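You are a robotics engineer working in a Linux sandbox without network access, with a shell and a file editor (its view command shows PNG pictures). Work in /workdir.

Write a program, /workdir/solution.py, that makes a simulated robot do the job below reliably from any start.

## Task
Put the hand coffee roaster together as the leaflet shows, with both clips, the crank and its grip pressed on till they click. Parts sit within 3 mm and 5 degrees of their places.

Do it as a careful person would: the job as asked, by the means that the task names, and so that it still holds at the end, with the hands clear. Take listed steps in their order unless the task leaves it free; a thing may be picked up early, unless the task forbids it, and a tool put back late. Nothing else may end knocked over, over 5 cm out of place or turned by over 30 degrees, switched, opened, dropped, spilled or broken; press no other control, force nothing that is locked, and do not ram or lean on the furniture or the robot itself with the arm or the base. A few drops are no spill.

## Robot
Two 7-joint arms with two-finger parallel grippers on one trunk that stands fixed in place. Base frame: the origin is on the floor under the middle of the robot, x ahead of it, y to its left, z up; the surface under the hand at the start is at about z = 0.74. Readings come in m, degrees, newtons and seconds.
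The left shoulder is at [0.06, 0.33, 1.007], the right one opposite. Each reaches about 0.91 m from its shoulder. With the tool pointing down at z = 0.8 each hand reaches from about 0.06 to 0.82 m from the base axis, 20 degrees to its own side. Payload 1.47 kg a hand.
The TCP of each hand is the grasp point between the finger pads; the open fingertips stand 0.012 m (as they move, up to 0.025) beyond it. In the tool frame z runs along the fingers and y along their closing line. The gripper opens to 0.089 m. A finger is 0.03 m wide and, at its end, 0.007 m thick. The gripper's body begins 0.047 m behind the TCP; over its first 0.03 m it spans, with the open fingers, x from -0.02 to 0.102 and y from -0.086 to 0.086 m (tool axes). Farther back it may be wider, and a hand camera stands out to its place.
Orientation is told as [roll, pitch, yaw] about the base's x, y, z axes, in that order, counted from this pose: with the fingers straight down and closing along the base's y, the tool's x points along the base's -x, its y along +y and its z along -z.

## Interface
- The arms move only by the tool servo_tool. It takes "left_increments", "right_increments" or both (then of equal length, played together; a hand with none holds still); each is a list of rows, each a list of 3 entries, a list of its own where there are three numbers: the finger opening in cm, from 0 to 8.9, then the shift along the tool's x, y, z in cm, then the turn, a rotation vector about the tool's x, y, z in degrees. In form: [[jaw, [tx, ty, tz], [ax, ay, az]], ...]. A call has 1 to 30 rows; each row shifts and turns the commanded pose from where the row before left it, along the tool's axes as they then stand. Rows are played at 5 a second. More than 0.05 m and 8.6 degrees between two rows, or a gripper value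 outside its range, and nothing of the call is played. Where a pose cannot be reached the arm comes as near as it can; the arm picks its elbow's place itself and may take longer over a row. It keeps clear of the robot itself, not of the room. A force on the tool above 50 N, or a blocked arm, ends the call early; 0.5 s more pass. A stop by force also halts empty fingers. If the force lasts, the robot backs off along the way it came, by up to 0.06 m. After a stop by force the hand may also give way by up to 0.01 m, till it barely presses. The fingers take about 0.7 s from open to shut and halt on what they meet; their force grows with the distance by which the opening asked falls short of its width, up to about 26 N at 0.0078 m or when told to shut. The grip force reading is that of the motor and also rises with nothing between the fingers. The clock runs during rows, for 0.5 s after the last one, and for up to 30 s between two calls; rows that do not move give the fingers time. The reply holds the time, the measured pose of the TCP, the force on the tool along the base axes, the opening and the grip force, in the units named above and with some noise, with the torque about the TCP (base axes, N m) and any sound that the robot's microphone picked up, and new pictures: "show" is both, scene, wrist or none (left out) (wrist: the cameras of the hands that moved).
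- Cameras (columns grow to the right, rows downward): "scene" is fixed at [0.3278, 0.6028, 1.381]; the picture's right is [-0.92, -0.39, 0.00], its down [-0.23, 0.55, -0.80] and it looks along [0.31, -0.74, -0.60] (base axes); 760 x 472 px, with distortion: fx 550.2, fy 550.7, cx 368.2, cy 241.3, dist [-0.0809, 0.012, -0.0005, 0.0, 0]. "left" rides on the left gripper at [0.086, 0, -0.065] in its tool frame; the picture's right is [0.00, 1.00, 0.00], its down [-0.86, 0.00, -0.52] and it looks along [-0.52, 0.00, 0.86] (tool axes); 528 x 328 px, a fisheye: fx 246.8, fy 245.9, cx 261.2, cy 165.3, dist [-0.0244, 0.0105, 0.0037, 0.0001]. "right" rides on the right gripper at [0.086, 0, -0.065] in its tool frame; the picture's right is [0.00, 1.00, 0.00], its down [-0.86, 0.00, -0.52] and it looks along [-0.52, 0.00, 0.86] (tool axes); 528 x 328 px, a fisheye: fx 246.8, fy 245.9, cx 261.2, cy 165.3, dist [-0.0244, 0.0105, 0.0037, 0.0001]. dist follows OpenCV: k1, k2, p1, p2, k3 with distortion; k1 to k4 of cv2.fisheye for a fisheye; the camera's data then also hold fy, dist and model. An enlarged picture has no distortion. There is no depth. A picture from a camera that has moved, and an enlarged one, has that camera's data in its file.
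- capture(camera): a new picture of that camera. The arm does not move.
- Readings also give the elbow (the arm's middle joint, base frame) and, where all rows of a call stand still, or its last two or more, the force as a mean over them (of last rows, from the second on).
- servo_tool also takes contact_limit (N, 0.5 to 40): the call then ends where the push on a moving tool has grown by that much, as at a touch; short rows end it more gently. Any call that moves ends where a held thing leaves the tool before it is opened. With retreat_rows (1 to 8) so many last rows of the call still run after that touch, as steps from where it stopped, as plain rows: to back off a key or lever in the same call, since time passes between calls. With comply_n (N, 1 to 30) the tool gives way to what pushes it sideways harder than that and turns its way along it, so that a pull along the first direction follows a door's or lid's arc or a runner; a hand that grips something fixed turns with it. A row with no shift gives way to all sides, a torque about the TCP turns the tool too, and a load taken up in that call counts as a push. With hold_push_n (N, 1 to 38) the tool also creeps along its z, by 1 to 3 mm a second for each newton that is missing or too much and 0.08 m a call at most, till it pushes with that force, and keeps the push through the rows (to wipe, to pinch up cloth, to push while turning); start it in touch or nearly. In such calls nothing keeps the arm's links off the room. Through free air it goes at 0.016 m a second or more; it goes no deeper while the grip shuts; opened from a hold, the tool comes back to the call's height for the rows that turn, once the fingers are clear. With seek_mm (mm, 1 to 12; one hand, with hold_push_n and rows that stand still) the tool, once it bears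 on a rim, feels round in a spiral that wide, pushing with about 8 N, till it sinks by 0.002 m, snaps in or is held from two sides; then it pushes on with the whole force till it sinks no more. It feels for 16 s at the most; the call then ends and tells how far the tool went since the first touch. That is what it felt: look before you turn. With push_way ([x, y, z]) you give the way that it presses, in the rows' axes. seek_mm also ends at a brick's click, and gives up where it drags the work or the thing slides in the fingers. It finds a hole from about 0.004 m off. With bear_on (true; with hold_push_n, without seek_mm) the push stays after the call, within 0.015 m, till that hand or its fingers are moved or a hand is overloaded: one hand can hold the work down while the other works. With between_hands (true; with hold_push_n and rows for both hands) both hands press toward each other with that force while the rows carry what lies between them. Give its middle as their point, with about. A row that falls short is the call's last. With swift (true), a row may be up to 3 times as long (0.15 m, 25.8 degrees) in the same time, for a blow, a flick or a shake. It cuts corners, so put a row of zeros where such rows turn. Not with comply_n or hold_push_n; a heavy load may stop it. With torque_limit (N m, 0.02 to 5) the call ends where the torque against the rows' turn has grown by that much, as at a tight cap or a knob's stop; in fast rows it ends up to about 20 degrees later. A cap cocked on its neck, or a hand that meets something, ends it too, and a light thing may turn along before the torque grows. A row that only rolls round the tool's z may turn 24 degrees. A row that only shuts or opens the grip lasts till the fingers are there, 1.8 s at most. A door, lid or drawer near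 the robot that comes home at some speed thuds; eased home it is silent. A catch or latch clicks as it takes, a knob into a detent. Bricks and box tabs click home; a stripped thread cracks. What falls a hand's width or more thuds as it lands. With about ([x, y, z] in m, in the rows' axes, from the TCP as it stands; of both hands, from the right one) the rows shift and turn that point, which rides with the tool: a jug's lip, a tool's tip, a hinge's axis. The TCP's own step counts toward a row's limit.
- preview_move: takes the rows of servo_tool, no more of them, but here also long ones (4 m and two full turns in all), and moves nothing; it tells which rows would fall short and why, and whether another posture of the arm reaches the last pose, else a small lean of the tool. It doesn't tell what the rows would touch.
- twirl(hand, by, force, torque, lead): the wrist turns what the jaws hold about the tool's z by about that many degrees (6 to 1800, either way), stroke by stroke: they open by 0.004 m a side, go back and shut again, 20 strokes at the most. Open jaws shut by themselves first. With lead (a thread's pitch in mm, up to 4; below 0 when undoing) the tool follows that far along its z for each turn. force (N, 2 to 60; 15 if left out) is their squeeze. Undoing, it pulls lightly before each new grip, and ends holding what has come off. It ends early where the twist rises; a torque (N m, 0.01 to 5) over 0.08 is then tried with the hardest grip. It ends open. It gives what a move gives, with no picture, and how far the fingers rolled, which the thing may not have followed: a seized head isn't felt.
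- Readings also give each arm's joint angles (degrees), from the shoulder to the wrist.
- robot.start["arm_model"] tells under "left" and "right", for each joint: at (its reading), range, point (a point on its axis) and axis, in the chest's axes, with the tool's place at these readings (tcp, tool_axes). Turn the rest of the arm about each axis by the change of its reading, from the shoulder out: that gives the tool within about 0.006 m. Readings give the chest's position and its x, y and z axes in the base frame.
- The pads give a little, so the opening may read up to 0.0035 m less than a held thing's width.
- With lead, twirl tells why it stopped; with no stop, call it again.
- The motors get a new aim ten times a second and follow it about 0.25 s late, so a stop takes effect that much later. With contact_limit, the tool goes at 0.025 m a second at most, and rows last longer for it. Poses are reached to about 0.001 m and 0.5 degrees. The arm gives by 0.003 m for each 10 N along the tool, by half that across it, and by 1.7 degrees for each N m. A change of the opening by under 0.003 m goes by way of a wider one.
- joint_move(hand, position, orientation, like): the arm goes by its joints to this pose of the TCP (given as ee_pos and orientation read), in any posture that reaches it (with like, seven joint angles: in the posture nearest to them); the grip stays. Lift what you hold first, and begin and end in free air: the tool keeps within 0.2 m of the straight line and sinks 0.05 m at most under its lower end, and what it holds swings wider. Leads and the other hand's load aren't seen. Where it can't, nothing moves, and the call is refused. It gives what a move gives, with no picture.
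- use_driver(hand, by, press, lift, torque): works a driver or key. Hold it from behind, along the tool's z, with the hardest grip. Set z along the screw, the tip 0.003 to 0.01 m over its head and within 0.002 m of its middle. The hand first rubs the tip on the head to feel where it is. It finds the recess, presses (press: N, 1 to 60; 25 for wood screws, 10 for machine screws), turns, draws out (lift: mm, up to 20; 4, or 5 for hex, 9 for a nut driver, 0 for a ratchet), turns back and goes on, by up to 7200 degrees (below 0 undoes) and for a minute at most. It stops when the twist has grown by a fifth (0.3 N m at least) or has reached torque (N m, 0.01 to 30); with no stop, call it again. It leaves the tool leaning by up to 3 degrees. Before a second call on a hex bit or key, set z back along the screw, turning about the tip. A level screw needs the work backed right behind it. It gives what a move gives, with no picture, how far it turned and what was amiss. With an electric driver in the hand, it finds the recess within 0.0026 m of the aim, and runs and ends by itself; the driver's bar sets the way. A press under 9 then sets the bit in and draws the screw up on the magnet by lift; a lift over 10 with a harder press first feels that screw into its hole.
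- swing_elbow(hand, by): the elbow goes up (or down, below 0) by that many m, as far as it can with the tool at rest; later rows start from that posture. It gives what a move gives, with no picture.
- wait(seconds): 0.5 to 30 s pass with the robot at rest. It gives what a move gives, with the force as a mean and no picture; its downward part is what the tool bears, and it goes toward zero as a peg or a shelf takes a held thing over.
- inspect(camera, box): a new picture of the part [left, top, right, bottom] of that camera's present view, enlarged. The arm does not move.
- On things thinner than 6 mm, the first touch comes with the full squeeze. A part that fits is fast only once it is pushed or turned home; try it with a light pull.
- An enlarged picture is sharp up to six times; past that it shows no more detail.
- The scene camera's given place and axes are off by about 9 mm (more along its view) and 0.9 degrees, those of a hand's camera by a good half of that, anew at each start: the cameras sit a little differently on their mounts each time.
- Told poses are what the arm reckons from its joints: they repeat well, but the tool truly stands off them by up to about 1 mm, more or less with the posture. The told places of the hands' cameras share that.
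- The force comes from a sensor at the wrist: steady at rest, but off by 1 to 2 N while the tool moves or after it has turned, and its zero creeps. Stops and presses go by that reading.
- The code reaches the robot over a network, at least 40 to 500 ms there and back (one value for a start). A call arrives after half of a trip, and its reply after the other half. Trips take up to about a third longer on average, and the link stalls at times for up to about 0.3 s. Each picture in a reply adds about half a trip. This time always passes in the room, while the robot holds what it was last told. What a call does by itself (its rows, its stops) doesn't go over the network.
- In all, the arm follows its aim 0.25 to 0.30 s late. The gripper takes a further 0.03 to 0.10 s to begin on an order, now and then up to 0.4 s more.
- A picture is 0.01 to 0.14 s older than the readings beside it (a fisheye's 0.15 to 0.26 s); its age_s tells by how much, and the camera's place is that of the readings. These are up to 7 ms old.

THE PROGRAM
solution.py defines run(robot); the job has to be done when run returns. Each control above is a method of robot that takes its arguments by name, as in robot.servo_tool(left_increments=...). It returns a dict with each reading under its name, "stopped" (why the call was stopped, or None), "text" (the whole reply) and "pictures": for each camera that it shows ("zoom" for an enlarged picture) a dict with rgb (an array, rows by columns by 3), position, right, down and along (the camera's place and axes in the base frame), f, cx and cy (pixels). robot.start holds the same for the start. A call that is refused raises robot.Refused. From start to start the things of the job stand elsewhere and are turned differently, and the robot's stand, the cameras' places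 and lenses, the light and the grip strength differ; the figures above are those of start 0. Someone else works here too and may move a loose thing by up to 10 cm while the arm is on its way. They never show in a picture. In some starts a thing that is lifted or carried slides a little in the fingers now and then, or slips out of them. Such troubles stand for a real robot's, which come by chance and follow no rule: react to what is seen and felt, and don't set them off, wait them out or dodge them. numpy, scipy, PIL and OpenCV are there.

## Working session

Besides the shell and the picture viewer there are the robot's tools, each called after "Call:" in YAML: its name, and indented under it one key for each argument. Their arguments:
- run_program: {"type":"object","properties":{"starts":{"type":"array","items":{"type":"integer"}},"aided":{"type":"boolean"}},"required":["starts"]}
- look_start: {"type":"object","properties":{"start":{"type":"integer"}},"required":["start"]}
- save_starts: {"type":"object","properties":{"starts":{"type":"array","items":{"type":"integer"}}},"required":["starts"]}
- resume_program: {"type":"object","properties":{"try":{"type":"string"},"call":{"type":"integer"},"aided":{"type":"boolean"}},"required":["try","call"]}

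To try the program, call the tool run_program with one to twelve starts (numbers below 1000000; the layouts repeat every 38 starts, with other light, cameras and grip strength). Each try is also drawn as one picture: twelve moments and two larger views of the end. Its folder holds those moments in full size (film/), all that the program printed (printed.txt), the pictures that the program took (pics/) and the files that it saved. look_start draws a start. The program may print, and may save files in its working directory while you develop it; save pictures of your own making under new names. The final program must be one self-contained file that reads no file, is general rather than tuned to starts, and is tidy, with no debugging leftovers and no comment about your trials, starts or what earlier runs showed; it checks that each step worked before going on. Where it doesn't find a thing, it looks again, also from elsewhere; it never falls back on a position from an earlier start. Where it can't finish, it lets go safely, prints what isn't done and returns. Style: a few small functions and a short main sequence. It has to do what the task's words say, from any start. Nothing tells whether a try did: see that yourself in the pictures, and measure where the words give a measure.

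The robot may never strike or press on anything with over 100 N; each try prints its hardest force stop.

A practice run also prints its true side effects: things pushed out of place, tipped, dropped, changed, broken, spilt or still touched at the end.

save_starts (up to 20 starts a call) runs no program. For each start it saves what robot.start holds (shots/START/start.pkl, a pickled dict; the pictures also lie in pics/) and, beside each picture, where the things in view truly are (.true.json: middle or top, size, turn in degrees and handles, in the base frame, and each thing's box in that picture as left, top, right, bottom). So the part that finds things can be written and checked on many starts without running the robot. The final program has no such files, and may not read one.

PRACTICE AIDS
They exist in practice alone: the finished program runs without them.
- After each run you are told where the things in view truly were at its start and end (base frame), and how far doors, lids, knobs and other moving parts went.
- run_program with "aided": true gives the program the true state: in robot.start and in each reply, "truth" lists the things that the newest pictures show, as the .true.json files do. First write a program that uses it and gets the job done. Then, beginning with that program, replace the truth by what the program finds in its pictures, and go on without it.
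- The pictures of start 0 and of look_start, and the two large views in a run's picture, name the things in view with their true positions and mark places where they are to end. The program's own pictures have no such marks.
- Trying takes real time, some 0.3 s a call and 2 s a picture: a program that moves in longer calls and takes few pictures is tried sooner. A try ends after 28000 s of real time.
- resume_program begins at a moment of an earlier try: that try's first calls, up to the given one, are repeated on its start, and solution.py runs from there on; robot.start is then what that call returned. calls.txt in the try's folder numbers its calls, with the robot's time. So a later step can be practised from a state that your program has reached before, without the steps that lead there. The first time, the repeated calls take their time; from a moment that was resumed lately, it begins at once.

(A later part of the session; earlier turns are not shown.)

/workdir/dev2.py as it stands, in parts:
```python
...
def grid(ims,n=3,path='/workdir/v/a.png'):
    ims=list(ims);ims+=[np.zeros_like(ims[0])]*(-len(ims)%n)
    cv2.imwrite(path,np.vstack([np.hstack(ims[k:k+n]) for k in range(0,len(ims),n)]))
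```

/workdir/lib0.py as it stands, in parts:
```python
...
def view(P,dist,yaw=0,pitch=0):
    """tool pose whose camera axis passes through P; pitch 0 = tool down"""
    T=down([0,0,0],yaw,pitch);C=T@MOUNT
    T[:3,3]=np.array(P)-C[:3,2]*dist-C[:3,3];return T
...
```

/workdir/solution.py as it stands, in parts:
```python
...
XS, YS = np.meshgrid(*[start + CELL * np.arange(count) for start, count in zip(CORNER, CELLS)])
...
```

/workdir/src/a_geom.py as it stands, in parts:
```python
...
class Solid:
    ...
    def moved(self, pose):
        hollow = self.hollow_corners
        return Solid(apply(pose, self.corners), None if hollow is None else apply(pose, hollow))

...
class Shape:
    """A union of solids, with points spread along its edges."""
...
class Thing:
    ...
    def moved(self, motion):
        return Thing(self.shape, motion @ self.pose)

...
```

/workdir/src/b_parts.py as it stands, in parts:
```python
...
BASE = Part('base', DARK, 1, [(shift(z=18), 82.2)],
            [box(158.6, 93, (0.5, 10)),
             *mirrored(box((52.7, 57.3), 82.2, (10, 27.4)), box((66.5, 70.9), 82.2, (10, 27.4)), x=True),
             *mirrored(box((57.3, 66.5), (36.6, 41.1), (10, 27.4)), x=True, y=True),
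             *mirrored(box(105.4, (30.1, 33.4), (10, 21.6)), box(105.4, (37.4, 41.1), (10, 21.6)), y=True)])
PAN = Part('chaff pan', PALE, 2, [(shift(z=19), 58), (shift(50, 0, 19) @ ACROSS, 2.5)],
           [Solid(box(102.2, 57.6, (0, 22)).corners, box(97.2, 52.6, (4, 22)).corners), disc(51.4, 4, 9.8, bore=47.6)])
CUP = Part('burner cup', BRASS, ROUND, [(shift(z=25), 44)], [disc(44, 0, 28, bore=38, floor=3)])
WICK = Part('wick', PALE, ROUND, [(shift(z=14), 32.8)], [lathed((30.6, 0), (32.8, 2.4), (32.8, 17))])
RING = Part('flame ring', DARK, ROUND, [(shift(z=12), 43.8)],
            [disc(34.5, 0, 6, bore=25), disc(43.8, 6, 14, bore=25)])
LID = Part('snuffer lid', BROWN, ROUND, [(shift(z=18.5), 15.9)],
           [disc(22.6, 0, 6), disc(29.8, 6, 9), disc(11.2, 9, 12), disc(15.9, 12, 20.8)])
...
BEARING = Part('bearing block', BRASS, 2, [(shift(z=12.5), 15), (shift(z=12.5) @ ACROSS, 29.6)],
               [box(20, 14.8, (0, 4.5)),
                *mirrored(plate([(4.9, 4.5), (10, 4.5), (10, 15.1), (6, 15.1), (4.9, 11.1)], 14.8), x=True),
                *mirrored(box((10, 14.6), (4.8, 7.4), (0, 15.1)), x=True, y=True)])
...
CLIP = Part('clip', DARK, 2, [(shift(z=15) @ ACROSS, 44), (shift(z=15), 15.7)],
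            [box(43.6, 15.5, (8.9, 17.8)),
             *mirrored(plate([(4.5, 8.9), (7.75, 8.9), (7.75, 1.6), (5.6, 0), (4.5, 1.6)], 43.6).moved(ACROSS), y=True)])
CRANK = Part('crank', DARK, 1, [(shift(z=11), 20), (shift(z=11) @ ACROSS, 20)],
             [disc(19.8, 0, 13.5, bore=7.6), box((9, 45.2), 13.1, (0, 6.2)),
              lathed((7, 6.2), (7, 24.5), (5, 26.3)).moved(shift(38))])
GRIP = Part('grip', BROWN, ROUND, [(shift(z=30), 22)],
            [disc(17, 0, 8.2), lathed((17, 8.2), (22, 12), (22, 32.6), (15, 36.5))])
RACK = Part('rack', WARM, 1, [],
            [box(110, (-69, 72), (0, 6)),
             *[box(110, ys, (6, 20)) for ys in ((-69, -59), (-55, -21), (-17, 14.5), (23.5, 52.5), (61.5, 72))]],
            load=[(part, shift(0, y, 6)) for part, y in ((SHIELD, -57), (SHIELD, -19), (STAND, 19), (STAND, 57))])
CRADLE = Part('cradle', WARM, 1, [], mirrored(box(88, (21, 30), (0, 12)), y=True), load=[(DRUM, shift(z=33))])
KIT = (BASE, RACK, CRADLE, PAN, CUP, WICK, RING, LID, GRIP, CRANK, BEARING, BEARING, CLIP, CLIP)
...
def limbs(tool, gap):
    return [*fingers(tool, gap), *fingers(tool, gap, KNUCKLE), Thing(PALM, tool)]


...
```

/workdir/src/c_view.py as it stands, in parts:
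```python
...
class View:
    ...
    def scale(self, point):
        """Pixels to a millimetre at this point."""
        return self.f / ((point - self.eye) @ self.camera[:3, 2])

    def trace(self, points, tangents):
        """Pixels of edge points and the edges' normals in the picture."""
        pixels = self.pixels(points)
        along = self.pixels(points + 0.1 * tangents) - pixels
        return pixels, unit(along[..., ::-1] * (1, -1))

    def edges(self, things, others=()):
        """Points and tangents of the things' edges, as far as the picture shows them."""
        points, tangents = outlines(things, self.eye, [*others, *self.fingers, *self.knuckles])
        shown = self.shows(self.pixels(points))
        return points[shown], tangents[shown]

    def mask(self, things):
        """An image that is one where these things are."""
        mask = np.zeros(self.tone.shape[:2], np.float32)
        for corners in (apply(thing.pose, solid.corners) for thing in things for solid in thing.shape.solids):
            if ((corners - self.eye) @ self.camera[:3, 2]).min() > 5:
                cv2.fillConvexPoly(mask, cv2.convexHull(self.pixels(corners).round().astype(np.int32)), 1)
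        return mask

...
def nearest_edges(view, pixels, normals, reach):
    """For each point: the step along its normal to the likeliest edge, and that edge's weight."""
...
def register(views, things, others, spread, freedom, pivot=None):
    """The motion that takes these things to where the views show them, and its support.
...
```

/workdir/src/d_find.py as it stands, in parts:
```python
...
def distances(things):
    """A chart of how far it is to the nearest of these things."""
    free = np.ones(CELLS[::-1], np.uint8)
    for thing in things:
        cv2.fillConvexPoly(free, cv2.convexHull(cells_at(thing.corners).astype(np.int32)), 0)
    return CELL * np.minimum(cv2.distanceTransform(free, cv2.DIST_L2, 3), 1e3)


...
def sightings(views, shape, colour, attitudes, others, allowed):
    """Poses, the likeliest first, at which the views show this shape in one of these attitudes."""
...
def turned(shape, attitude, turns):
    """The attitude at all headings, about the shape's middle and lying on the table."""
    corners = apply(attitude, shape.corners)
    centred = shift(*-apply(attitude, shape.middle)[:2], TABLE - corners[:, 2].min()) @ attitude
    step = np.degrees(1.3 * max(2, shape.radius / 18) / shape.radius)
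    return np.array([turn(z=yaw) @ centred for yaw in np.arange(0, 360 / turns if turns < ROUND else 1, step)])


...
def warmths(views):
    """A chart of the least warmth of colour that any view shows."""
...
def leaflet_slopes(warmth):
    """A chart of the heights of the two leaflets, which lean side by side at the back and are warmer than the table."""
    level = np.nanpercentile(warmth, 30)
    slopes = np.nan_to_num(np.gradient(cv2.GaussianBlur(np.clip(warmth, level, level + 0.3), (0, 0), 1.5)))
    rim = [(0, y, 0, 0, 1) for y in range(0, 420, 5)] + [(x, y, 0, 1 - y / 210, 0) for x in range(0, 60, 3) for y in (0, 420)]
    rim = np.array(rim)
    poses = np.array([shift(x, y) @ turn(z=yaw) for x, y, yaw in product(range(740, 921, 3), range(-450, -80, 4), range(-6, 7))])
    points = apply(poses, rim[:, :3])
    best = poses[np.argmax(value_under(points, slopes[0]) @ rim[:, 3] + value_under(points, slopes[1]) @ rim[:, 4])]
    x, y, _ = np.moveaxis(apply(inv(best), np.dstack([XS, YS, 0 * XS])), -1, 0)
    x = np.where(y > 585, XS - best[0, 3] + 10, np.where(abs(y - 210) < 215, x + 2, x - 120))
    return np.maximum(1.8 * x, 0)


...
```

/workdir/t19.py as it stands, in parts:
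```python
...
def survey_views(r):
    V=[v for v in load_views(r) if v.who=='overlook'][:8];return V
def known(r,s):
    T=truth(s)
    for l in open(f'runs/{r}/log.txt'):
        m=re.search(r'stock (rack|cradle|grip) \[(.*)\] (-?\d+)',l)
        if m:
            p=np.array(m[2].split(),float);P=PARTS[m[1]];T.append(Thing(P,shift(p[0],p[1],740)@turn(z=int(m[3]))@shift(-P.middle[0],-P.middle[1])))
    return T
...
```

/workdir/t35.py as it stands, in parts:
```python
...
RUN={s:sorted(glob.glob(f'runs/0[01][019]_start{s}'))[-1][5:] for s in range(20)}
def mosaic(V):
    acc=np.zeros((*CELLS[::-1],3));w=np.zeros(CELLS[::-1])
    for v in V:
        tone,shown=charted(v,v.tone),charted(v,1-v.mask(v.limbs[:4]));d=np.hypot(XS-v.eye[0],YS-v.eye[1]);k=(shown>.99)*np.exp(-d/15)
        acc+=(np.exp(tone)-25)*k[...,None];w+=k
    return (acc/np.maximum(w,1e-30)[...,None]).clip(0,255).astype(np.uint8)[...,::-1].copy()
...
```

```bash
cd /workdir && cat src/z_dev.py; cat dev2.py; cat t19.py | head -60; cat t35.py
```

```text
# ================================================================ DEV ONLY
import pickle, time, sys, os, traceback, io
np.set_printoptions(precision=1, suppress=True, linewidth=200)
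_CHEAT = True
_LOG = open('log.txt', 'w')
_S = {'n': 0, 'v': 0, 't': 0.0, 'truth': {}, 'bench': None}


def _log(*a):
    print(f"[{_S['n']} t={_S['t']:.0f} cpu={time.process_time():.0f}]", *a, file=_LOG, flush=True)


class _Proxy:
    def __init__(self, robot):
        self._r, self.start, self.Refused = robot, robot.start, robot.Refused
        self._truth(robot.start)

    def _truth(self, reply):
        _S['now'] = reply.get('truth') or _S.get('now')
        for t in reply.get('truth') or []:
            _S['truth'].setdefault(t['name'], []).append((_S['n'], t['centre'], t.get('yaw'), t.get('tilt')))

    def __getattr__(self, name):
        def call(**kw):
            try:
                reply = getattr(self._r, name)(**kw)
            except Exception as e:
                _S['n'] += 1
                _log(name, 'EXC', repr(e))
                raise
            _S['n'] += 1
            _S['t'] = reply.get('time_s', _S['t'])
            self._truth(reply)
            side = 'left' if 'left_increments' in kw or kw.get('hand') == 'left' or kw.get('camera') == 'left' else 'right'
            opts = {k: v for k, v in kw.items() if 'increments' not in k and k not in ('like', 'position', 'orientation')}
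            if name != 'inspect':
                rows = kw.get(f'{side}_increments') or []
                g = lambda k: np.array(reply.get(f'{side}_{k}'))
                extra = [l for l in reply['text'].split('\n') if l and not l.startswith(('left_', 'right_', 'time_s', 'chest', 'truth'))]
                extra = [l.replace('the commanded pose', '#').split('#')[0] for l in extra if 'joints allow' not in l]
                _S.setdefault('calls', []).append((_S['n'], name, side, rows, opts, reply['stopped'], g('ee_pos'), g('orientation')))
                _log(name[:5], side[0], len(rows), opts or '', 'p', 1000 * g('ee_pos'), g('orientation'), 'F', g('ft_force'),
                     'gap %.1f' % (1000 * g('finger_gap')), g('finger_force'), 'q', g('joint angles').round(), 'STOP' if reply['stopped'] else '', ' | '.join(extra)[:400])
            return reply
        return call


def _overlay(view, things, others, motion):
    im = (255 * (view.picture['rgb'][..., ::-1] / 255.) ** 0.7).astype(np.uint8).copy()
    for ts, colour in ((things, (255, 120, 0)), ([t.moved(motion) for t in things], (0, 0, 255))):
        p, _ = view.edges(ts, [o for o in others if o not in things])
        for u in view.pixels(p)[::2]:
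            cv2.circle(im, tuple(int(round(a * 16)) for a in u), 9, colour, -1, cv2.LINE_AA, 4)
    return im


_register = register


def register(views, things, others, spread, freedom, pivot=None):
    motion, support = _register(views, things, others, spread, freedom, pivot)
    who = sys._getframe(1).f_code.co_name
    if who not in ('find', '<genexpr>', '<listcomp>'):
        _S['v'] += 1
        piv = shift(*things[0].middle)
        if who != 'look_at_roaster' or len(views) > 1:
            _log('  REG', _S['v'], who, things[0].shape.name, len(things), 'moved', offset(inv(piv) @ motion @ piv), 'at', apply(motion, things[0].middle), 'sup %.2f' % support)
            cv2.imwrite(f"reg{_S['v']:03d}.jpg", np.hstack([cv2.resize(_overlay(v, things, others, motion), (528, 528)) for v in views[:2]]))
    return motion, support


_look = Hand.look
_VIEWS = open('views.pkl', 'wb')


def _look2(self, point, radius):
    view = _look(self, point, radius)
    pic = dict(view.picture)
    pic['rgb'] = cv2.imencode('.png', pic['rgb'])[1]
    b = _S['bench']
    pickle.dump(dict(n=_S['n'], who=sys._getframe(1).f_code.co_name, side=self.side, pic=pic, gap=self.gap, correction=self.correction, grasp=self.grasp,
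                     held=b.things.index(self.held) if self.held in b.things else None,
                     things=[(t.shape.name, t.pose.copy(), b.things.index(t.holder) if t.holder else None) for t in b.things]), _VIEWS)
    _VIEWS.flush()
    return view


Hand.look = _look2
_bench_init = Bench.__init__


def _bench_init2(self, robot):
    _bench_init(self, robot)
    _S['bench'] = self


Bench.__init__ = _bench_init2
_PARTS = {p.name: p for p in (*KIT, STAND, SHIELD, DRUM)}


def _snapshot(tag):
    b = _S['bench']
    state = dict(things=[(t.shape.name, t.pose, b.things.index(t.holder) if t.holder else None) for t in b.things], astray=[t.astray for t in b.things], ground=b.ground.astype(np.float16),
                 corr=[h.correction for h in b.hands], opening=[h.opening for h in b.hands], n=_S['n'], tag=tag)
    pickle.dump(state, open(f"state{_S['n']:04d}.pkl", 'wb'))
    _log('=====', tag)


def _restore(robot, path):
    state, b = pickle.load(open(path, 'rb')), Bench(robot)
    b.things = [Thing(_PARTS[n], p) for n, p, _ in state['things']]
    for t, (_, _, h) in zip(b.things, state['things']):
        t.holder = None if h is None else b.things[h]
    for t, a in zip(b.things, state['astray']):
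        t.astray = a
    b.base, b.ground = b.things[0], state['ground'].astype(np.float32)
    for h, c, o in zip(b.hands, state['corr'], state['opening']):
        h.correction, h.opening = c, o
    _S['n'] = state['n']
    return b, state['tag']


def _traced(f, before=None, after=None):
    def g(*a, **k):
        if before:
            before(*a, **k)
        try:
            out = f(*a, **k)
        except Trouble as e:
            _log('  TROUBLE in', f.__name__, e)
            raise
        if after:
            after(out, *a, **k)
        return out
    return g


_NAMES = {'base': BASE, 'pan': PAN, 'cup': CUP, 'wick': WICK, 'flame': RING, 'lid': LID, 'stand': STAND, 'shield': SHIELD, 'bearing': BEARING,
          'steel drum': DRUM, 'crank grip': GRIP, 'keeper clip': CLIP, 'roaster crank': CRANK}


def _true(part):
    out = []
    for t in _S['now'] or []:
        if 'mill' not in t['name'] and any(k in t['name'] and p is part for k, p in _NAMES.items()):
            c = 1000 * np.array(t['centre'])
            thing = Thing(part, shift(*c) @ turn(z=t['yaw'] + 90 * (part is DRUM)) @ shift(*-part.middle))
            thing.tilt = abs(t['tilt'] - 90 * (part is DRUM))
            out.append(thing)
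    return out


def _tell_truth(bench, thing):
    c = _true(thing.shape)
    if c:
        t = min(c, key=lambda t: norm(t.middle - thing.middle))
        _log('  TRUE', thing.shape.name, 'minus believed', t.middle - thing.middle, 'tilt', t.tilt, 'yaw', round(heading(t.pose)), round(heading(thing.pose)))


if _CHEAT:
    def take_stock(bench):
        views = survey(bench, 160)
        for part in KIT[:3] + KIT[3:8] + (CRANK, BEARING, CLIP, GRIP):
            if _true(part):
                for t in _true(part):
                    t.pose[2, 3] = TABLE
                    bench.things.append(t)
                continue
            holder = Thing(part, np.eye(4))
            things = [holder, *[Thing(held, pose, holder) for held, pose in part.load]]
            motion = find(views, things, bench.things + [Thing(Shape(box(900, (385, 600), 50)), shift(600, 0, TABLE))] * (part is GRIP))
            if motion is not None:
                bench.things += things
                bench.carry(holder, motion)
        bench.base, bench.ground = bench.things[0], surroundings(views, bench.things)

    def search(bench, thing):
        root = thing.holder if thing.holder not in (None, bench.base) else thing
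        cands = _true(thing.shape)
        for mate in [t for t in bench.things if t.shape is thing.shape and t is not thing]:
            cands = sorted(cands, key=lambda c: norm(c.middle - mate.middle))[1:]
        near = np.r_[(cands[0] if cands else thing).middle[:2], TABLE]
        _log('  SEARCH', thing.shape.name, 'believed', thing.middle, 'true', [(c.middle, c.tilt) for c in cands])
        views = look_around(bench, near, 140, sorted(bench.hands, key=lambda hand: -hand.sign * near[1]))
        if thing.shape is GRIP and not cands:
            pose = find(views, [Thing(GRIP, np.eye(4))], bench.rest([thing]), near)
            if pose is None:
                raise Trouble('grip lost')
            thing.pose = pose
            return
        if not cands or cands[0].tilt > 4 or cands[0].pose[2, 3] > TABLE + (35 if thing.shape is DRUM else 8):
            raise Trouble('lies askew')
        if root is not thing:
            bench.carry(root, cands[0].pose @ inv(thing.pose) if norm(cands[0].middle - thing.middle) > 10 and angle(cands[0].pose[:3, 0], thing.pose[:3, 0]) < 90 else np.eye(4))
        else:
            thing.pose = cands[0].pose

    _set_up = set_up_base

    def set_up_base(bench):
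        try:
            _set_up(bench)
        except Trouble as t:
            _log('  TROUBLE base', t)
            free_hands(bench)
            search(bench, bench.base)
            _set_up(bench)

fit_part = _traced(fit_part, None, lambda o, b, s, t, a: _tell_truth(b, t))
check_seated = _traced(check_seated, None, lambda o, b, h, s, t: _log('  astray', t.astray))
insert = _traced(insert, None, lambda o, b, h, s, w: _log('  inserted; hand minus goal', offset(inv(o) @ h.pose), 'clicked', h.clicked))
align = _traced(align, None, lambda o, b, h, s, w: _log('  GOAL', o[:3, 3], offset(o @ DOWN)[3:]))
_do_step = _traced(do_step, lambda b, s, *a: _snapshot(([i for i, x in enumerate(LEAFLET) if x is s][0], s.part.name)))


def do_step(bench, step):
    if not any(t.shape is step.part for t in bench.things):
        return
    try:
        _do_step(bench, step)
    except Trouble as t:
        print('SKIP', step.part.name, t)
        if step.part in (STAND, BEARING, DRUM, CRANK):
            raise
        free_hands(bench)
        thing = min((t for t in bench.things if t.shape is step.part and t.holder is not bench.base), key=lambda t: t.middle[0])
        thing.holder, thing.pose = bench.base, bench.base.pose @ step.seat


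take_stock = _traced(take_stock, None, lambda o, b: [_log('  stock', t.shape.name, t.middle, round(heading(t.pose))) for t in b.things])
set_up_base = _traced(set_up_base, None, lambda o, b: _log('  corr', [offset(h.correction).round(2).tolist() for h in b.hands], 'base', b.base.pose[:3, 3], heading(b.base.pose)))
pick_up = _traced(pick_up, lambda b, t, c, *a: _log('  plan', t.shape.name, c.hand.side, 'w', c.width, 'grasp', offset(inv(t.pose) @ c.pick @ DOWN), 'posture', np.array(c.hand.posture(c.pick)), np.array(c.hand.posture(c.place))))
_run = run


def run(robot):
    robot = _Proxy(robot)
    try:
        if _RESUME:
            bench, (k, _) = _restore(robot, _RESUME)
            for step in LEAFLET[k:_UNTIL]:
                do_step(bench, step)
        else:
            _run(robot)
    except Exception:
        print(traceback.format_exc()[-900:])
    finally:
        pickle.dump(_S['truth'], open('truth.pkl', 'wb'))
        pickle.dump(_S.get('calls'), open('calls.pkl', 'wb'))
        _log('END')
import pickle,glob,time,json,os
for f in sorted(glob.glob('/workdir/src/[a-h]_*.py')): exec(compile(open(f).read(),f,'exec'))
from mont import mont
np.set_printoptions(precision=2,suppress=True,linewidth=170)
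def draw(view,things,others=(),s=1,gamma=.7,color=(0,0,255),im=None):
    if im is None: im=cv2.resize((255*(view.picture['rgb'][...,::-1]/255.)**gamma).astype(np.uint8),None,fx=s,fy=s,interpolation=cv2.INTER_CUBIC)
    if things:
        p,t=view.edges(things,others)
        for u in (view.pixels(p)+.5)*s-.5: cv2.circle(im,tuple(int(round(a*16)) for a in u),10,color,-1,cv2.LINE_AA,4)
    return im
NAMES={'base':BASE,'pan':PAN,'cup':CUP,'wick':WICK,'flame':RING,'lid':LID,'stand':STAND,'shield':SHIELD,'bearing':BEARING,'steel drum':DRUM,'keeper clip':CLIP,'roaster crank':CRANK}
def as_thing(t):
    k=[k for k in NAMES if k in t['name']]
    if not k or 'mill' in t['name']: return None
    p=NAMES[k[0]];c=1000*np.array(t['centre']);return Thing(p,shift(c[0],c[1],740+{STAND:6,SHIELD:6,DRUM:33}.get(p,0))@turn(z=t['yaw']+90*(p is DRUM))@shift(-p.middle[0]))
def truth(s):
    out={}
    for f in glob.glob(f'/workdir/shots/{s}/pics/*.true.json'):
        for t in json.load(open(f))['things']:
            if as_thing(t): out[(t['name'],tuple(t['centre']))]=as_thing(t)
    return list(out.values())
def tiles(j,s):
    g,C=pickle.load(open('/workdir/fing2.pkl','rb'));L=pickle.load(open(f'/workdir/runs/007_start{s}/log.pkl','rb'))
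    return [View(l['pic'],1000*l['gap'],nudge(C[2*j+(l['side']=='right')])) for l in L if l['name']=='tile']
PARTS={p.name:p for p in (*KIT,STAND,SHIELD,DRUM)}
def load_views(run):
    out=[];f=open(f'/workdir/runs/{run}/views.pkl','rb')
    while True:
        try: d=pickle.load(f)
        except EOFError: return out
        pic=dict(d['pic']);pic['rgb']=cv2.imdecode(pic['rgb'],1)
        v=View(pic,d['gap'],d['correction']);v.run=run;v.n,v.who,v.side,v.gap,v.grasp=d['n'],d['who'],d['side'],d['gap'],d['grasp']
        v.things=[Thing(PARTS[n],p) for n,p,_ in d['things']]
        for t,(_,_,h) in zip(v.things,d['things']): t.holder=None if h is None else v.things[h]
        v.held=None if d['held'] is None else v.things[d['held']]
        out.append(v)
def load_state(run,k=0):
    return pickle.load(open(sorted(glob.glob(f'/workdir/runs/{run}/state*.pkl'))[k],'rb'))
def grid(ims,n=3,path='/workdir/v/a.png'):
    ims=list(ims);ims+=[np.zeros_like(ims[0])]*(-len(ims)%n)
    cv2.imwrite(path,np.vstack([np.hstack(ims[k:k+n]) for k in range(0,len(ims),n)]))
from dev2 import *
import sys,re
def survey_views(r):
    V=[v for v in load_views(r) if v.who=='overlook'][:8];return V
def known(r,s):
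    T=truth(s)
    for l in open(f'runs/{r}/log.txt'):
        m=re.search(r'stock (rack|cradle|grip) \[(.*)\] (-?\d+)',l)
        if m:
            p=np.array(m[2].split(),float);P=PARTS[m[1]];T.append(Thing(P,shift(p[0],p[1],740)@turn(z=int(m[3]))@shift(-P.middle[0],-P.middle[1])))
    return T
if __name__=='__main__':
  ims=[]
  for r,names in (('009_start0',['bearing block']),('009_start1',['clip']),('009_start11',['clip']),('009_start12',['bearing block']),('009_start13',['clip']),('009_start2',['wick']),('009_start6',['clip'])):
    s=int(r.split('start')[1]);V=survey_views(r);T=known(r,s)
    for nm in names:
        P=PARTS[nm];true=[t for t in T if t.shape is P];oth=[t for t in T if t.shape is not P]
        allowed=(distances(oth)>6)&(XS<910)&(abs(YS)<420);tw=0 if P.round else 150/P.radius;out=[]
        for k,g in enumerate(list(sightings(V,[Thing(P,np.eye(4))],len(P.symmetries),allowed,10))+[t.pose for t in true]):
            m,su=register(V,[Thing(P,g)],oth,(3,3,0,0,0,tw),(2,2,1,0,0,tw/2));t=Thing(P,m@g);ok=min(norm(t.middle-u.middle) for u in true)<8
            out.append(('|' if k==10 else '')+('*' if ok else '')+'%.2f'%su)
            if k>=10:
                for v in [v for v in V if v.shows(v.pixels(t.middle),30)][:3]:
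                    c=(v.pixels(t.middle)*2).astype(int);im=draw(v,[t],oth,s=2);ims.append(im[c[1]-60:c[1]+60,c[0]-60:c[0]+60])
        print(s,nm,*out)
  grid(ims,12)
from t19 import *
RUN={s:sorted(glob.glob(f'runs/0[01][019]_start{s}'))[-1][5:] for s in range(20)}
def mosaic(V):
    acc=np.zeros((*CELLS[::-1],3));w=np.zeros(CELLS[::-1])
    for v in V:
        tone,shown=charted(v,v.tone),charted(v,1-v.mask(v.limbs[:4]));d=np.hypot(XS-v.eye[0],YS-v.eye[1]);k=(shown>.99)*np.exp(-d/15)
        acc+=(np.exp(tone)-25)*k[...,None];w+=k
    return (acc/np.maximum(w,1e-30)[...,None]).clip(0,255).astype(np.uint8)[...,::-1].copy()
if __name__=='__main__':
    ims=[]
    for s in range(20):
        V=survey_views(RUN[s]);t=time.time();h=leaflet_slopes(warmths(V));im=mosaic(V)
        im[cv2.morphologyEx((h>0).astype(np.uint8),cv2.MORPH_GRADIENT,np.ones((2,2)))>0]=(0,0,255)
        im=im[:,280:].copy();cv2.putText(im,str(s),(5,25),0,.9,(255,255,255),2);ims.append(cv2.resize(im,None,fx=.7,fy=.7,interpolation=cv2.INTER_AREA))
    print(time.time()-t)
    grid(ims,10)
```

```bash
cd /workdir && cat old/src_011/d_find.py | sed -n 1,140p; cat t20.py; cat t32.py
```

```text
# ---------------------------------------------------------------- finding parts

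CORNER, CELL, CELLS, WAYS = np.array([230.0, -470.0]), 1.5, (492, 630), 8
XS, YS = np.meshgrid(*[start + CELL * np.arange(count) for start, count in zip(CORNER, CELLS)])


def ground_plan(view, z):
    """The cells of the table's map that the view may show, its picture of them at height z, and which it shows."""
    corners = np.array(list(product(*[(0, n) for n in view.tone.shape[1::-1]]))) - view.centre
    rays = np.c_[corners, np.full(4, view.f)] @ view.camera[:3, :3].T
    reached = ((view.eye + rays * (view.eye[2] - z) / np.maximum(-rays[:, 2:], 1))[:, :2] - CORNER) / CELL
    low = np.clip(reached.min(0), 0, np.subtract(CELLS, 8)).astype(int)
    high = np.clip(reached.max(0), low + 8, CELLS).astype(int)
    level = view.camera[:3, :3].T @ np.c_[np.eye(3)[:, :2] * CELL, np.r_[CORNER + CELL * low, z] - view.eye]
    lens = np.array([[view.f, 0, view.centre[0]], [0, view.f, view.centre[1]], [0, 0, 1]])
    tone, shown = [cv2.warpPerspective(image, lens @ level, high - low, flags=cv2.INTER_LINEAR | cv2.WARP_INVERSE_MAP,
                                       borderMode=border)
                   for image, border in ((view.tone, cv2.BORDER_REPLICATE), (view.clear, cv2.BORDER_CONSTANT))]
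    return np.s_[low[1]:high[1], low[0]:high[0]], tone, shown


def edge_maps(views, z, colour, pool):
    """For each of several directions: where the views agree on an edge at height z, beside this colour."""
    maps, count = np.zeros((WAYS, *CELLS[::-1]), np.float32), np.full(CELLS[::-1], 0.3, np.float32)
    for view in views:
        cells, tone, shown = ground_plan(view, z)
        products = slope_products(tone, 0.7)
        gate = shown * beside_colour(tone, colour, 3)
        count[cells] += shown
        for edges, a in zip(maps, np.pi * np.arange(WAYS, dtype=np.float32) / WAYS):
            edges[cells] += saturate(across(products, np.cos(a), np.sin(a)) / 1.5) * gate
    maps = [cv2.GaussianBlur(m / count, (0, 0), 0.6 * pool) for m in maps]
    return np.array([(m - 0.7 * cv2.blur(m, (5 * pool + 4,) * 2))[::pool, ::pool] for m in maps])


def template(things):
    """The level edges on top of the things, which stand about the origin: points, normals and colours."""
    rows, above = [], np.array([0, 0, 1e5])
    for thing in things:
        points, tangents = outlines([thing], above, things)
        inward = unit((thing.middle - points) * (1, 1, 0))
        k = (abs(tangents[:, 2]) < 0.7) & ~thing.hides(points + 0.6 * inward, above)
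        normals = np.cross(tangents[k], (0, 0, 1))
        normals *= np.where(dot(normals, points[k]) < 0, -1, 1)[:, None]
        rows += [(p, np.degrees(np.arctan2(n[1], n[0])), thing.shape.colour) for p, n in zip(points[k], normals)]
    return [np.array(column) for column in zip(*[rows[k] for k in np.linspace(0, len(rows) - 1, 90).astype(int)])]


def sightings(views, things, turns, allowed, count):
    """The likeliest motions that put the things, which stand at the origin, onto allowed cells of the table."""
    middle = shift(*-np.mean([t.middle[:2] for t in things], axis=0))
    points, normals, colours = template([t.moved(middle) for t in things])
    radius, sides = norm(points[:, :2], axis=1).max(), np.round(normals / 90).astype(int) % 4
    pool = 1 if radius < 35 else 2
    cell, allowed = CELL * pool, allowed[::pool, ::pool]
    rim = int(radius / cell) + 2
    layers = np.unique(np.c_[np.round(points[:, 2] / 3 / pool), colours.reshape(-1, 6)], axis=0, return_inverse=True)[1]
    maps = [np.pad(edge_maps(views, TABLE + points[layers == k, 2].mean(), colours[layers == k][0], pool),
                   ((0, 0), (rim, rim), (rim, rim))) for k in range(layers.max() + 1)]
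    best, headings = np.zeros(allowed.shape, np.float32), np.zeros(allowed.shape)
    for yaw in np.arange(0, 360 / turns, np.degrees(2 * cell / radius)):
        spots = np.round(apply(turn(z=yaw), points)[:, :2] / cell).astype(int) + rim
        ways = np.round((normals + yaw) / 180 * WAYS).astype(int) % WAYS
        sums = np.zeros((4, *best.shape), np.float32)
        for (i, j), way, layer, side in zip(spots, ways, layers, sides):
            sums[side] += maps[layer][way, j:j + len(best), i:i + len(best.T)]
        score = np.maximum(sums, 0).prod(0) * allowed
        headings[score > best] = yaw
        best = np.maximum(best, score)
    for _ in range(count):
        j, i = np.unravel_index(best.argmax(), best.shape)
        yield shift(*(CORNER + cell * np.array([i, j])), TABLE) @ turn(z=headings[j, i]) @ middle
        cv2.circle(best, (int(i), int(j)), 13, 0, -1)


def distances(things):
    """How far each cell of the map is from the nearest of these things."""
    free = np.ones(CELLS[::-1], np.uint8)
    for thing in things:
        cv2.fillConvexPoly(free, cv2.convexHull(((thing.corners[:, :2] - CORNER) / CELL).astype(np.int32)), 0)
    return CELL * np.minimum(cv2.distanceTransform(free, cv2.DIST_L2, 3), 1e3)


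def find(views, things, others, near=None):
    """The motion that takes the things, which stand at the origin, to where the views show them; or None."""
    part = things[0].shape
    upright = things[0].pose[2, 2] > 0.99
    allowed = (distances(others) > 6) & (XS < 910) & (abs(YS) < 420)
    if near is not None:
        allowed &= np.hypot(XS - near[0], YS - near[1]) < 150
    twist = 0 if part.round and upright else 150 / part.radius
    found = []
    guesses = list(sightings(views, things, len(part.symmetries) if upright else 1, allowed, 10 if part.radius < 50 else 2))
    for rough in guesses + [guess @ turn(z=180) for guess in guesses if part.load]:
        motion, support = register(views, [t.moved(rough) for t in things], others,
                                   (3, 3, 0, 0, 0, twist), (2, 2, 1, 0, 0, twist / 2))
        found.append((support, motion @ rough))
    support, motion = max(found, key=lambda entry: entry[0])
    return level(motion) if support > 0.33 else None


def level(pose):
    """The pose set down flat on the table."""
    return shift(*pose[:2, 3], TABLE) @ turn(z=heading(pose))


def surroundings(views, things):
    """Heights of what is not of the kit: warm-coloured clutter, and the leaflets' slopes at the back."""
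    warmth = np.full(CELLS[::-1], np.inf, np.float32)
    for view in views:
        cells, tone, shown = ground_plan(view, TABLE)
        warmth[cells] = np.minimum(warmth[cells], np.where(shown > 0.9, tone[..., 0] - tone[..., 2], np.inf))
    clutter = (warmth > 0.2) & np.isfinite(warmth) & (distances(things) > 14)
    clutter = cv2.morphologyEx(clutter.astype(np.uint8), cv2.MORPH_OPEN, np.ones((4, 4)))
    lines = edge_maps(views, TABLE, PALE, 1)[0].sum(0) * (XS[0] > 720)
    foot = XS[0, np.argmax(lines > 0.6 * lines.max())]
    slope = 1.8 * (XS - foot + 5)
    for x, y, _ in (thing.middle for thing in things if thing.corners[:, 0].max() > foot - 5):
        slope[abs(YS - y) < 45] = 0
    return (TABLE + np.maximum(np.where(clutter, 50, 1.5), slope)).astype(np.float32)


def has_label(views, base):
    """How much brighter than the rest of that side the place of the FRONT label is."""
    xs, zs = np.meshgrid(np.arange(-45, 45.1, 0.5), np.arange(3, 7.1, 0.5))
    points, marks = apply(base, np.dstack([xs, np.full(xs.shape, -46.5), zs])), [0.0]
    for view in views:
        if angle(unit(view.eye - points[0, 90]), -base[:3, 1]) < 78:
            light = sample(view.tone, view.pixels(points))[..., 1].mean(0)
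            marks.append(light[abs(xs[0]) < 12].mean() - np.median(light[abs(xs[0]) > 18]))
    return max(marks)
from t19 import *
def noise(views,things):
    mid=things[0].middle;R=norm((things[0].corners-mid)[:,:2],axis=1).max()
    pts=np.array(circles((2*R+10,0),(2*R+22,0)))+(mid[0],mid[1],TABLE);out=[]
    for v in views:
        u=v.pixels(pts);k=v.shows(u)&~things[0].hides(pts,v.eye)
        if k.sum()>20 and v.shows(v.pixels(things[0].corners)).any():
            v.contrast(u[:1],u[:1],1.0);p=sample(v.blurred[1.0],u[k]);out.append(saturate(np.sqrt(p[:,0]+p[:,2])))
    return np.concatenate(out).mean() if out else 1
def colour(views,t,oth):
    out=[]
    for v in views:
        p,_=v.edges([t],oth)
        if len(p)>30:
            u=v.pixels(p);u=u.mean(0)+(u-u.mean(0))*.85;out.append(sample(v.tone,u))
    x=np.concatenate(out) if out else np.zeros((1,3));return np.median(np.c_[x[:,0]-x[:,2],x[:,0]-x[:,1],x[:,1]],0)
rows=[]
for r in sys.argv[2:]:
    s=int(r.split('start')[1]);V=survey_views(r);T=known(r,s)
    try:
        C=load_state(r)['corr']
        for v in V: v.correct(C[v.side=='right'])
    except IndexError: pass
    big=[t for t in T if t.shape.radius>50]
    for P in (CUP,WICK,RING,LID,GRIP,CRANK,BEARING,CLIP):
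        true=[t for t in T if t.shape is P]
        allowed=(distances(big)>6)&(XS<930)&(abs(YS)<450);tw=0 if P.round else 150/P.radius
        for k,g in enumerate(list(sightings(V,[Thing(P,np.eye(4))],len(P.symmetries),allowed,10))):
            m,su=register(V,[Thing(P,g)],big,(3,3,0,0,0,tw),(2,2,1,0,0,tw/2));t=Thing(P,m@g);ok=min(norm(t.middle-u.middle) for u in true)<9
            what=[u.shape.name for u in T if norm(u.middle-t.middle)<22]
            rows.append(dict(r=r,part=P.name,k=k,ok=ok,su=su,noise=noise(V,[t]),col=colour(V,t,big),pose=t.pose,n=sum(len(v.edges([t],big)[0])>30 for v in V),what=what[:1],need=len(true)))
pickle.dump(rows,open(sys.argv[1],'wb'))
exec(open('dev2.py').read())
class FakeRobot:
    def __init__(s,start=0): s.start=pickle.load(open(f'/workdir/shots/{start}/start.pkl','rb'))
def restore(path):
    state,b=pickle.load(open(path,'rb')),Bench(FakeRobot())
    b.things=[Thing(PARTS[n],p) for n,p,_ in state['things']]
    for t,(_,_,h) in zip(b.things,state['things']): t.holder=None if h is None else b.things[h]
    b.base,b.ground=b.things[0],state['ground'].astype(np.float32)
    return b,state['tag']
def show(bench,path='/workdir/v/a.png'):
    h=bench.heights([]);im=cv2.applyColorMap(np.clip((h-740)*2,0,255).astype(np.uint8),cv2.COLORMAP_JET)
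    for t in bench.things:
        c=cells_at(t.middle);cv2.putText(im,t.shape.name[:5],(int(c[0])+8,int(c[1])),0,.4,(255,255,255))
    return im
if __name__=='__main__':
    ims=[]
    for run,k in (('011_start18',12),('011_start4',13)):
        b,tag=restore(sorted(glob.glob(f'runs/{run}/state*.pkl'))[k]);ims.append(show(b))
        thing=min((t for t in b.things if t.shape is CLIP and t.holder is not b.base),key=lambda t:t.middle[0])
        print(tag,thing.middle,heading(thing.pose),b.base.pose[:3,3],heading(b.base.pose))
        heights=b.heights([thing]);maps=[(m,widened(heights,m)) for m in (1.5,4.5,9,18)]
        for w,poses,costs in grasps(CLIP):
            end=(thing.pose@CLIP.symmetries)[:,None]@poses;c=crowding(end,w,SLACK,maps)
            print(w,len(poses),'free',np.isfinite(c).sum(),[np.isfinite(c+h.strain(end)).sum() for h in b.hands])
    grid(ims,2)
```

```bash
cd /workdir && export OMP_NUM_THREADS=1 OPENBLAS_NUM_THREADS=1 && cat > t36.py <<'E'
from t35 import *
ims=[]
for s in (4,7,12):
    V=survey_views(RUN[s]);w=warmths(V);im=mosaic(V)
    lv=np.nanpercentile(w,30)
    g=(np.nan_to_num(np.clip((w-lv+.1)/.5,0,1))*255).astype(np.uint8)
    h=leaflet_slopes(w)
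    im[cv2.morphologyEx((h>0).astype(np.uint8),cv2.MORPH_GRADIENT,np.ones((2,2)))>0]=(0,0,255)
    ims+=[im[:,250:].copy(),cv2.cvtColor(g,cv2.COLOR_GRAY2BGR)[:,250:]]
grid(ims,6)
E
python3 t36.py
```

```text
(no output)
```

View /workdir/v/a.png

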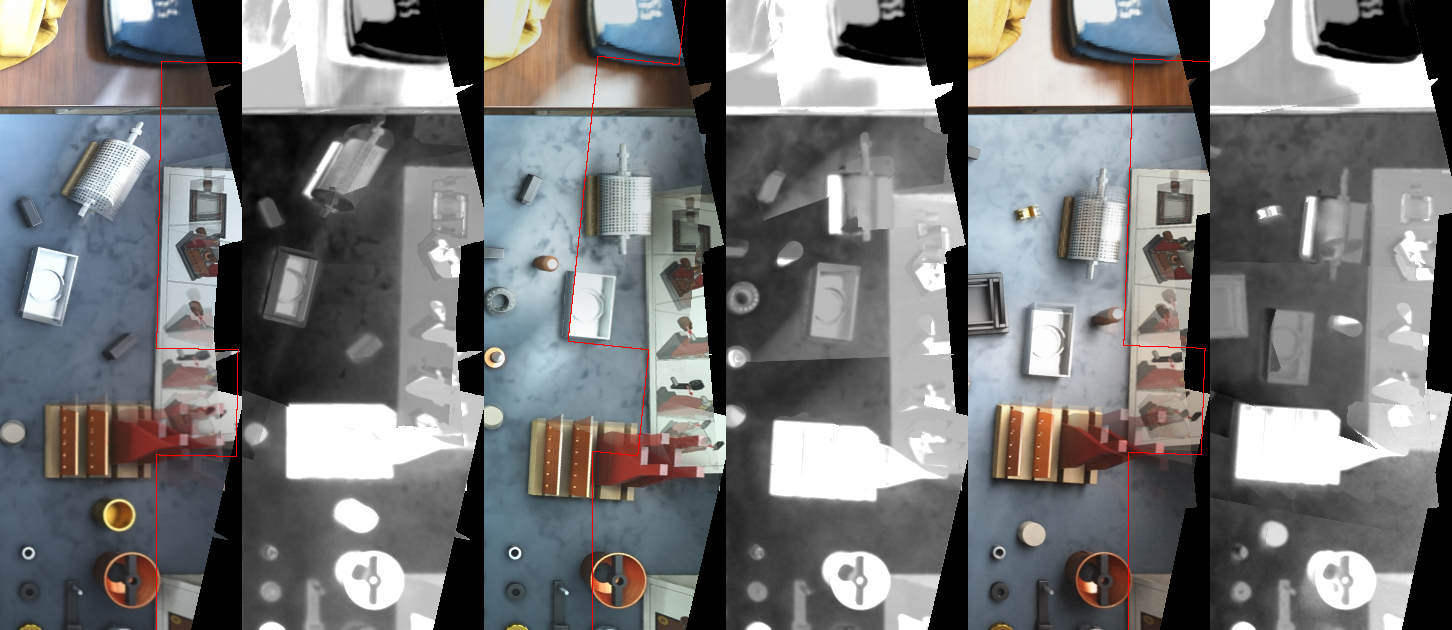

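```bash
cd /workdir && export OMP_NUM_THREADS=1 OPENBLAS_NUM_THREADS=1 && python3 - <<'E'
s=open('src/d_find.py').read()
s=s.replace("""    slopes = np.nan_to_num(np.gradient(cv2.GaussianBlur(np.clip(warmth, level, level + 0.3), (0, 0), 1.5)))
""","""    slopes = np.tanh(100 * np.nan_to_num(np.gradient(cv2.GaussianBlur(np.clip(warmth, level, level + 0.4), (0, 0), 1.5))))
""")
open('src/d_find.py','w').write(s)
E
python3 t35.py
```

```text
3.110048294067383
```

View /workdir/v/a.png

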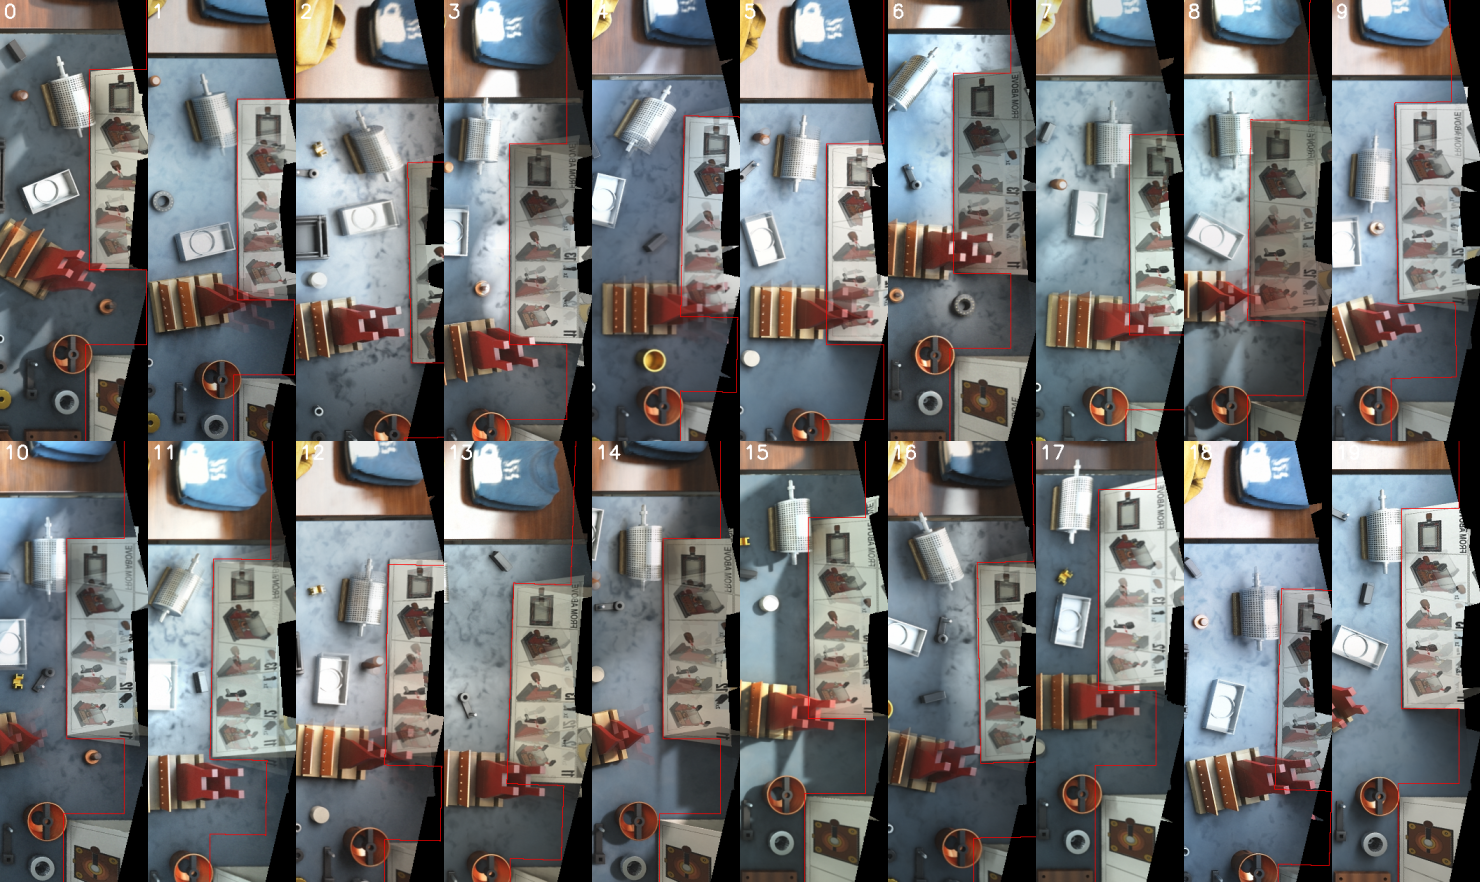

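```bash
cd /workdir && export OMP_NUM_THREADS=1 OPENBLAS_NUM_THREADS=1 && cat > t37.py <<'E'
from t35 import *
def merged(part):
    return Shape(*part.solids,*[s.moved(pose) for held,pose in part.load for s in held.solids])
M={P:merged(P) if P.load else P for P in KIT}
def stock(s):
    r=RUN[s];V=survey_views(r);T=known(r,s)
    return V,T
if __name__=='__main__':
  for s in map(int,sys.argv[1:]):
    V,T=stock(s);out=[]
    slopes=leaflet_slopes(warmths(V))
    for P in (BASE,RACK,CRADLE,PAN,CUP,WICK,RING,LID,GRIP,CRANK,BEARING,CLIP):
        t0=time.time()
        true=[t for t in T if t.shape is P]
        oth=[t for t in T if t.shape.radius>50 and t.shape is not P] if P.radius<50 else []
        allowed=(distances(oth)>6)&(slopes==0)&(abs(YS)<420)
        S=sightings(V,M[P],P.colour,turned(M[P],np.eye(4),len(P.symmetries)),oth,allowed)
        ranks=[min([k for k,(sc,g) in enumerate(S) if norm(Thing(P,g).middle-t.middle)<10] or [99]) for t in true]
        out.append(f"{P.name[:5]}:{ranks} {time.time()-t0:.1f}s".replace(' ',''  ,0))
    print(s,*out,flush=True)
E
(python3 t37.py 0 1 2 > o1.txt 2>&1 &  python3 t37.py 3 4 5 > o2.txt 2>&1; wait); cat o1.txt o2.txt
```

```text
0 base:[0] 6.2s rack:[0] 4.2s cradl:[0] 4.7s chaff:[0] 4.5s burne:[0] 1.5s wick:[0] 1.3s flame:[0] 1.7s snuff:[0] 1.3s grip:[0] 1.5s crank:[0] 14.7s beari:[1, 0] 3.3s clip:[2, 0] 4.7s
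1 base:[0] 4.1s rack:[0] 3.6s cradl:[17] 4.1s chaff:[0] 3.5s burne:[0] 1.3s wick:[0] 1.1s flame:[0] 1.2s snuff:[0] 1.1s grip:[0] 1.2s crank:[0] 13.0s beari:[1, 0] 3.0s clip:[0, 4] 3.6s
2 base:[0] 4.1s rack:[0] 3.4s cradl:[2] 3.8s chaff:[0] 2.6s burne:[0] 0.9s wick:[0] 0.9s flame:[0] 1.1s snuff:[0] 0.9s grip:[99] 0.9s crank:[0] 13.0s beari:[0, 9] 3.7s clip:[12, 6] 5.0s
3 base:[0] 4.0s rack:[0] 4.4s cradl:[2] 4.8s chaff:[0] 4.0s burne:[0] 1.2s wick:[0] 1.1s flame:[0] 1.3s snuff:[0] 1.4s grip:[1] 1.4s crank:[0] 13.1s beari:[1, 0] 4.0s clip:[0, 3] 4.6s
4 base:[0] 4.0s rack:[0] 3.0s cradl:[0] 3.8s chaff:[0] 3.4s burne:[0] 1.2s wick:[0] 1.3s flame:[0] 1.3s snuff:[0] 1.2s grip:[0] 1.3s crank:[1] 13.4s beari:[1, 0] 3.7s clip:[28, 1] 4.8s
5 base:[0] 3.1s rack:[0] 2.7s cradl:[5] 3.5s chaff:[0] 2.6s burne:[0] 1.0s wick:[0] 0.9s flame:[0] 0.9s snuff:[0] 1.0s grip:[0] 1.0s crank:[0] 12.4s beari:[1, 0] 3.9s clip:[10, 16] 4.8s
```

```bash
cd /workdir && export OMP_NUM_THREADS=1 OPENBLAS_NUM_THREADS=1 && cat > t38.py <<'E'
from t37 import *
ANY=(-9,-9,0),(9,9,9)
def feats(view,thing,others):
    points,tangents=view.edges([thing],others)
    if len(points)<30: return None
    sc=view.scale(thing.middle)
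    pixels,normals=view.trace(points,tangents)
    sup=nearest_edges(view,pixels,normals,1.2)[1].mean()
    hid=view.mask([*others,*view.limbs[:4]])>0
    m=view.mask([thing]);d=cv2.distanceTransform((1-m).astype(np.uint8),cv2.DIST_L2,3)/sc;di=cv2.distanceTransform(m.astype(np.uint8),cv2.DIST_L2,3)/sc
    line=np.ones(m.shape,np.uint8);u=pixels.round().astype(int);line[u[:,1],u[:,0]]=0;dl=cv2.distanceTransform(line,cv2.DIST_L2,3)
    p=view.blurred[1.0];g=np.sqrt(p[...,0]+p[...,2])
    zone=(d<5)&~hid
    prec=(g**2*(dl<2.5))[zone].sum()/(g**2)[zone].sum()
    base=(dl<2.5)[zone].mean()
    ins=(di>1)&~hid;ring=(d>2)&(d<8)&~hid
    if ins.sum()<10 or ring.sum()<10: return None
    f=lambda t:np.c_[t[:,0]-t[:,2],t[:,0]-t[:,1],t[:,1]]
    ci,cr=np.median(f(view.tone[ins]),0),np.median(f(view.tone[ring]),0)
    return np.r_[sup,prec,base,ci,cr,np.median(g[ring]),len(points)]
if __name__=='__main__':
  rows=[]
  for s in map(int,sys.argv[2:]):
    V,T=stock(s)
    slopes=leaflet_slopes(warmths(V));found=[]
    for P in (BASE,RACK,CRADLE,PAN,CUP,LID,WICK,GRIP,BEARING,RING,CRANK,CLIP):
        true=[t for t in T if t.shape is P]
        oth=[t for t in T if t.shape.radius>50 and t.shape is not P] if P.radius<50 else []
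        allowed=(distances(oth)>6)&(slopes==0)&(abs(YS)<420)
        S=sightings(V,M[P],ANY if P is CRADLE else P.colour,turned(M[P],np.eye(4),len(P.symmetries)),oth,allowed)
        tw=0 if P.round else 150/P.radius
        for k,(sc,g) in enumerate(S[:4 if P.radius>50 else 30 if P in (CLIP,BEARING) else 12]):
            t=Thing(M[P],g);F=[]
            m,joint=register(V,[t],oth,(3,3,0,0,0,tw),(2,2,.5,0,0,tw/2));t=t.moved(m)
            for v in V:
                m,su=register([v],[t],oth,(2,2,0,0,0,0),(1.5,1.5,0,0,0,tw/4))
                if su:
                    f=feats(v,t.moved(m),oth)
                    if f is not None:F.append(f)
            mid=Thing(P,t.pose).middle
            rows.append(dict(s=s,part=P.name,k=k,sc=sc,joint=joint,pose=t.pose,F=np.array(F),ok=min([norm(mid-u.middle) for u in true] or [99])<9,what=[u.shape.name for u in T if norm((u.middle-mid)[:2])<25][:1],need=len(true)))
    pickle.dump(rows,open(sys.argv[1],'wb'))
E
time (python3 t38.py f1.pkl 0 1 2 3 4 5 > o1.txt 2>&1 &  python3 t38.py f2.pkl 10 11 12 13 14 15 > o2.txt 2>&1; wait); cat o1.txt o2.txt
```

```text
real	7m45.443s
user	14m33.250s
sys	0m20.901s
```

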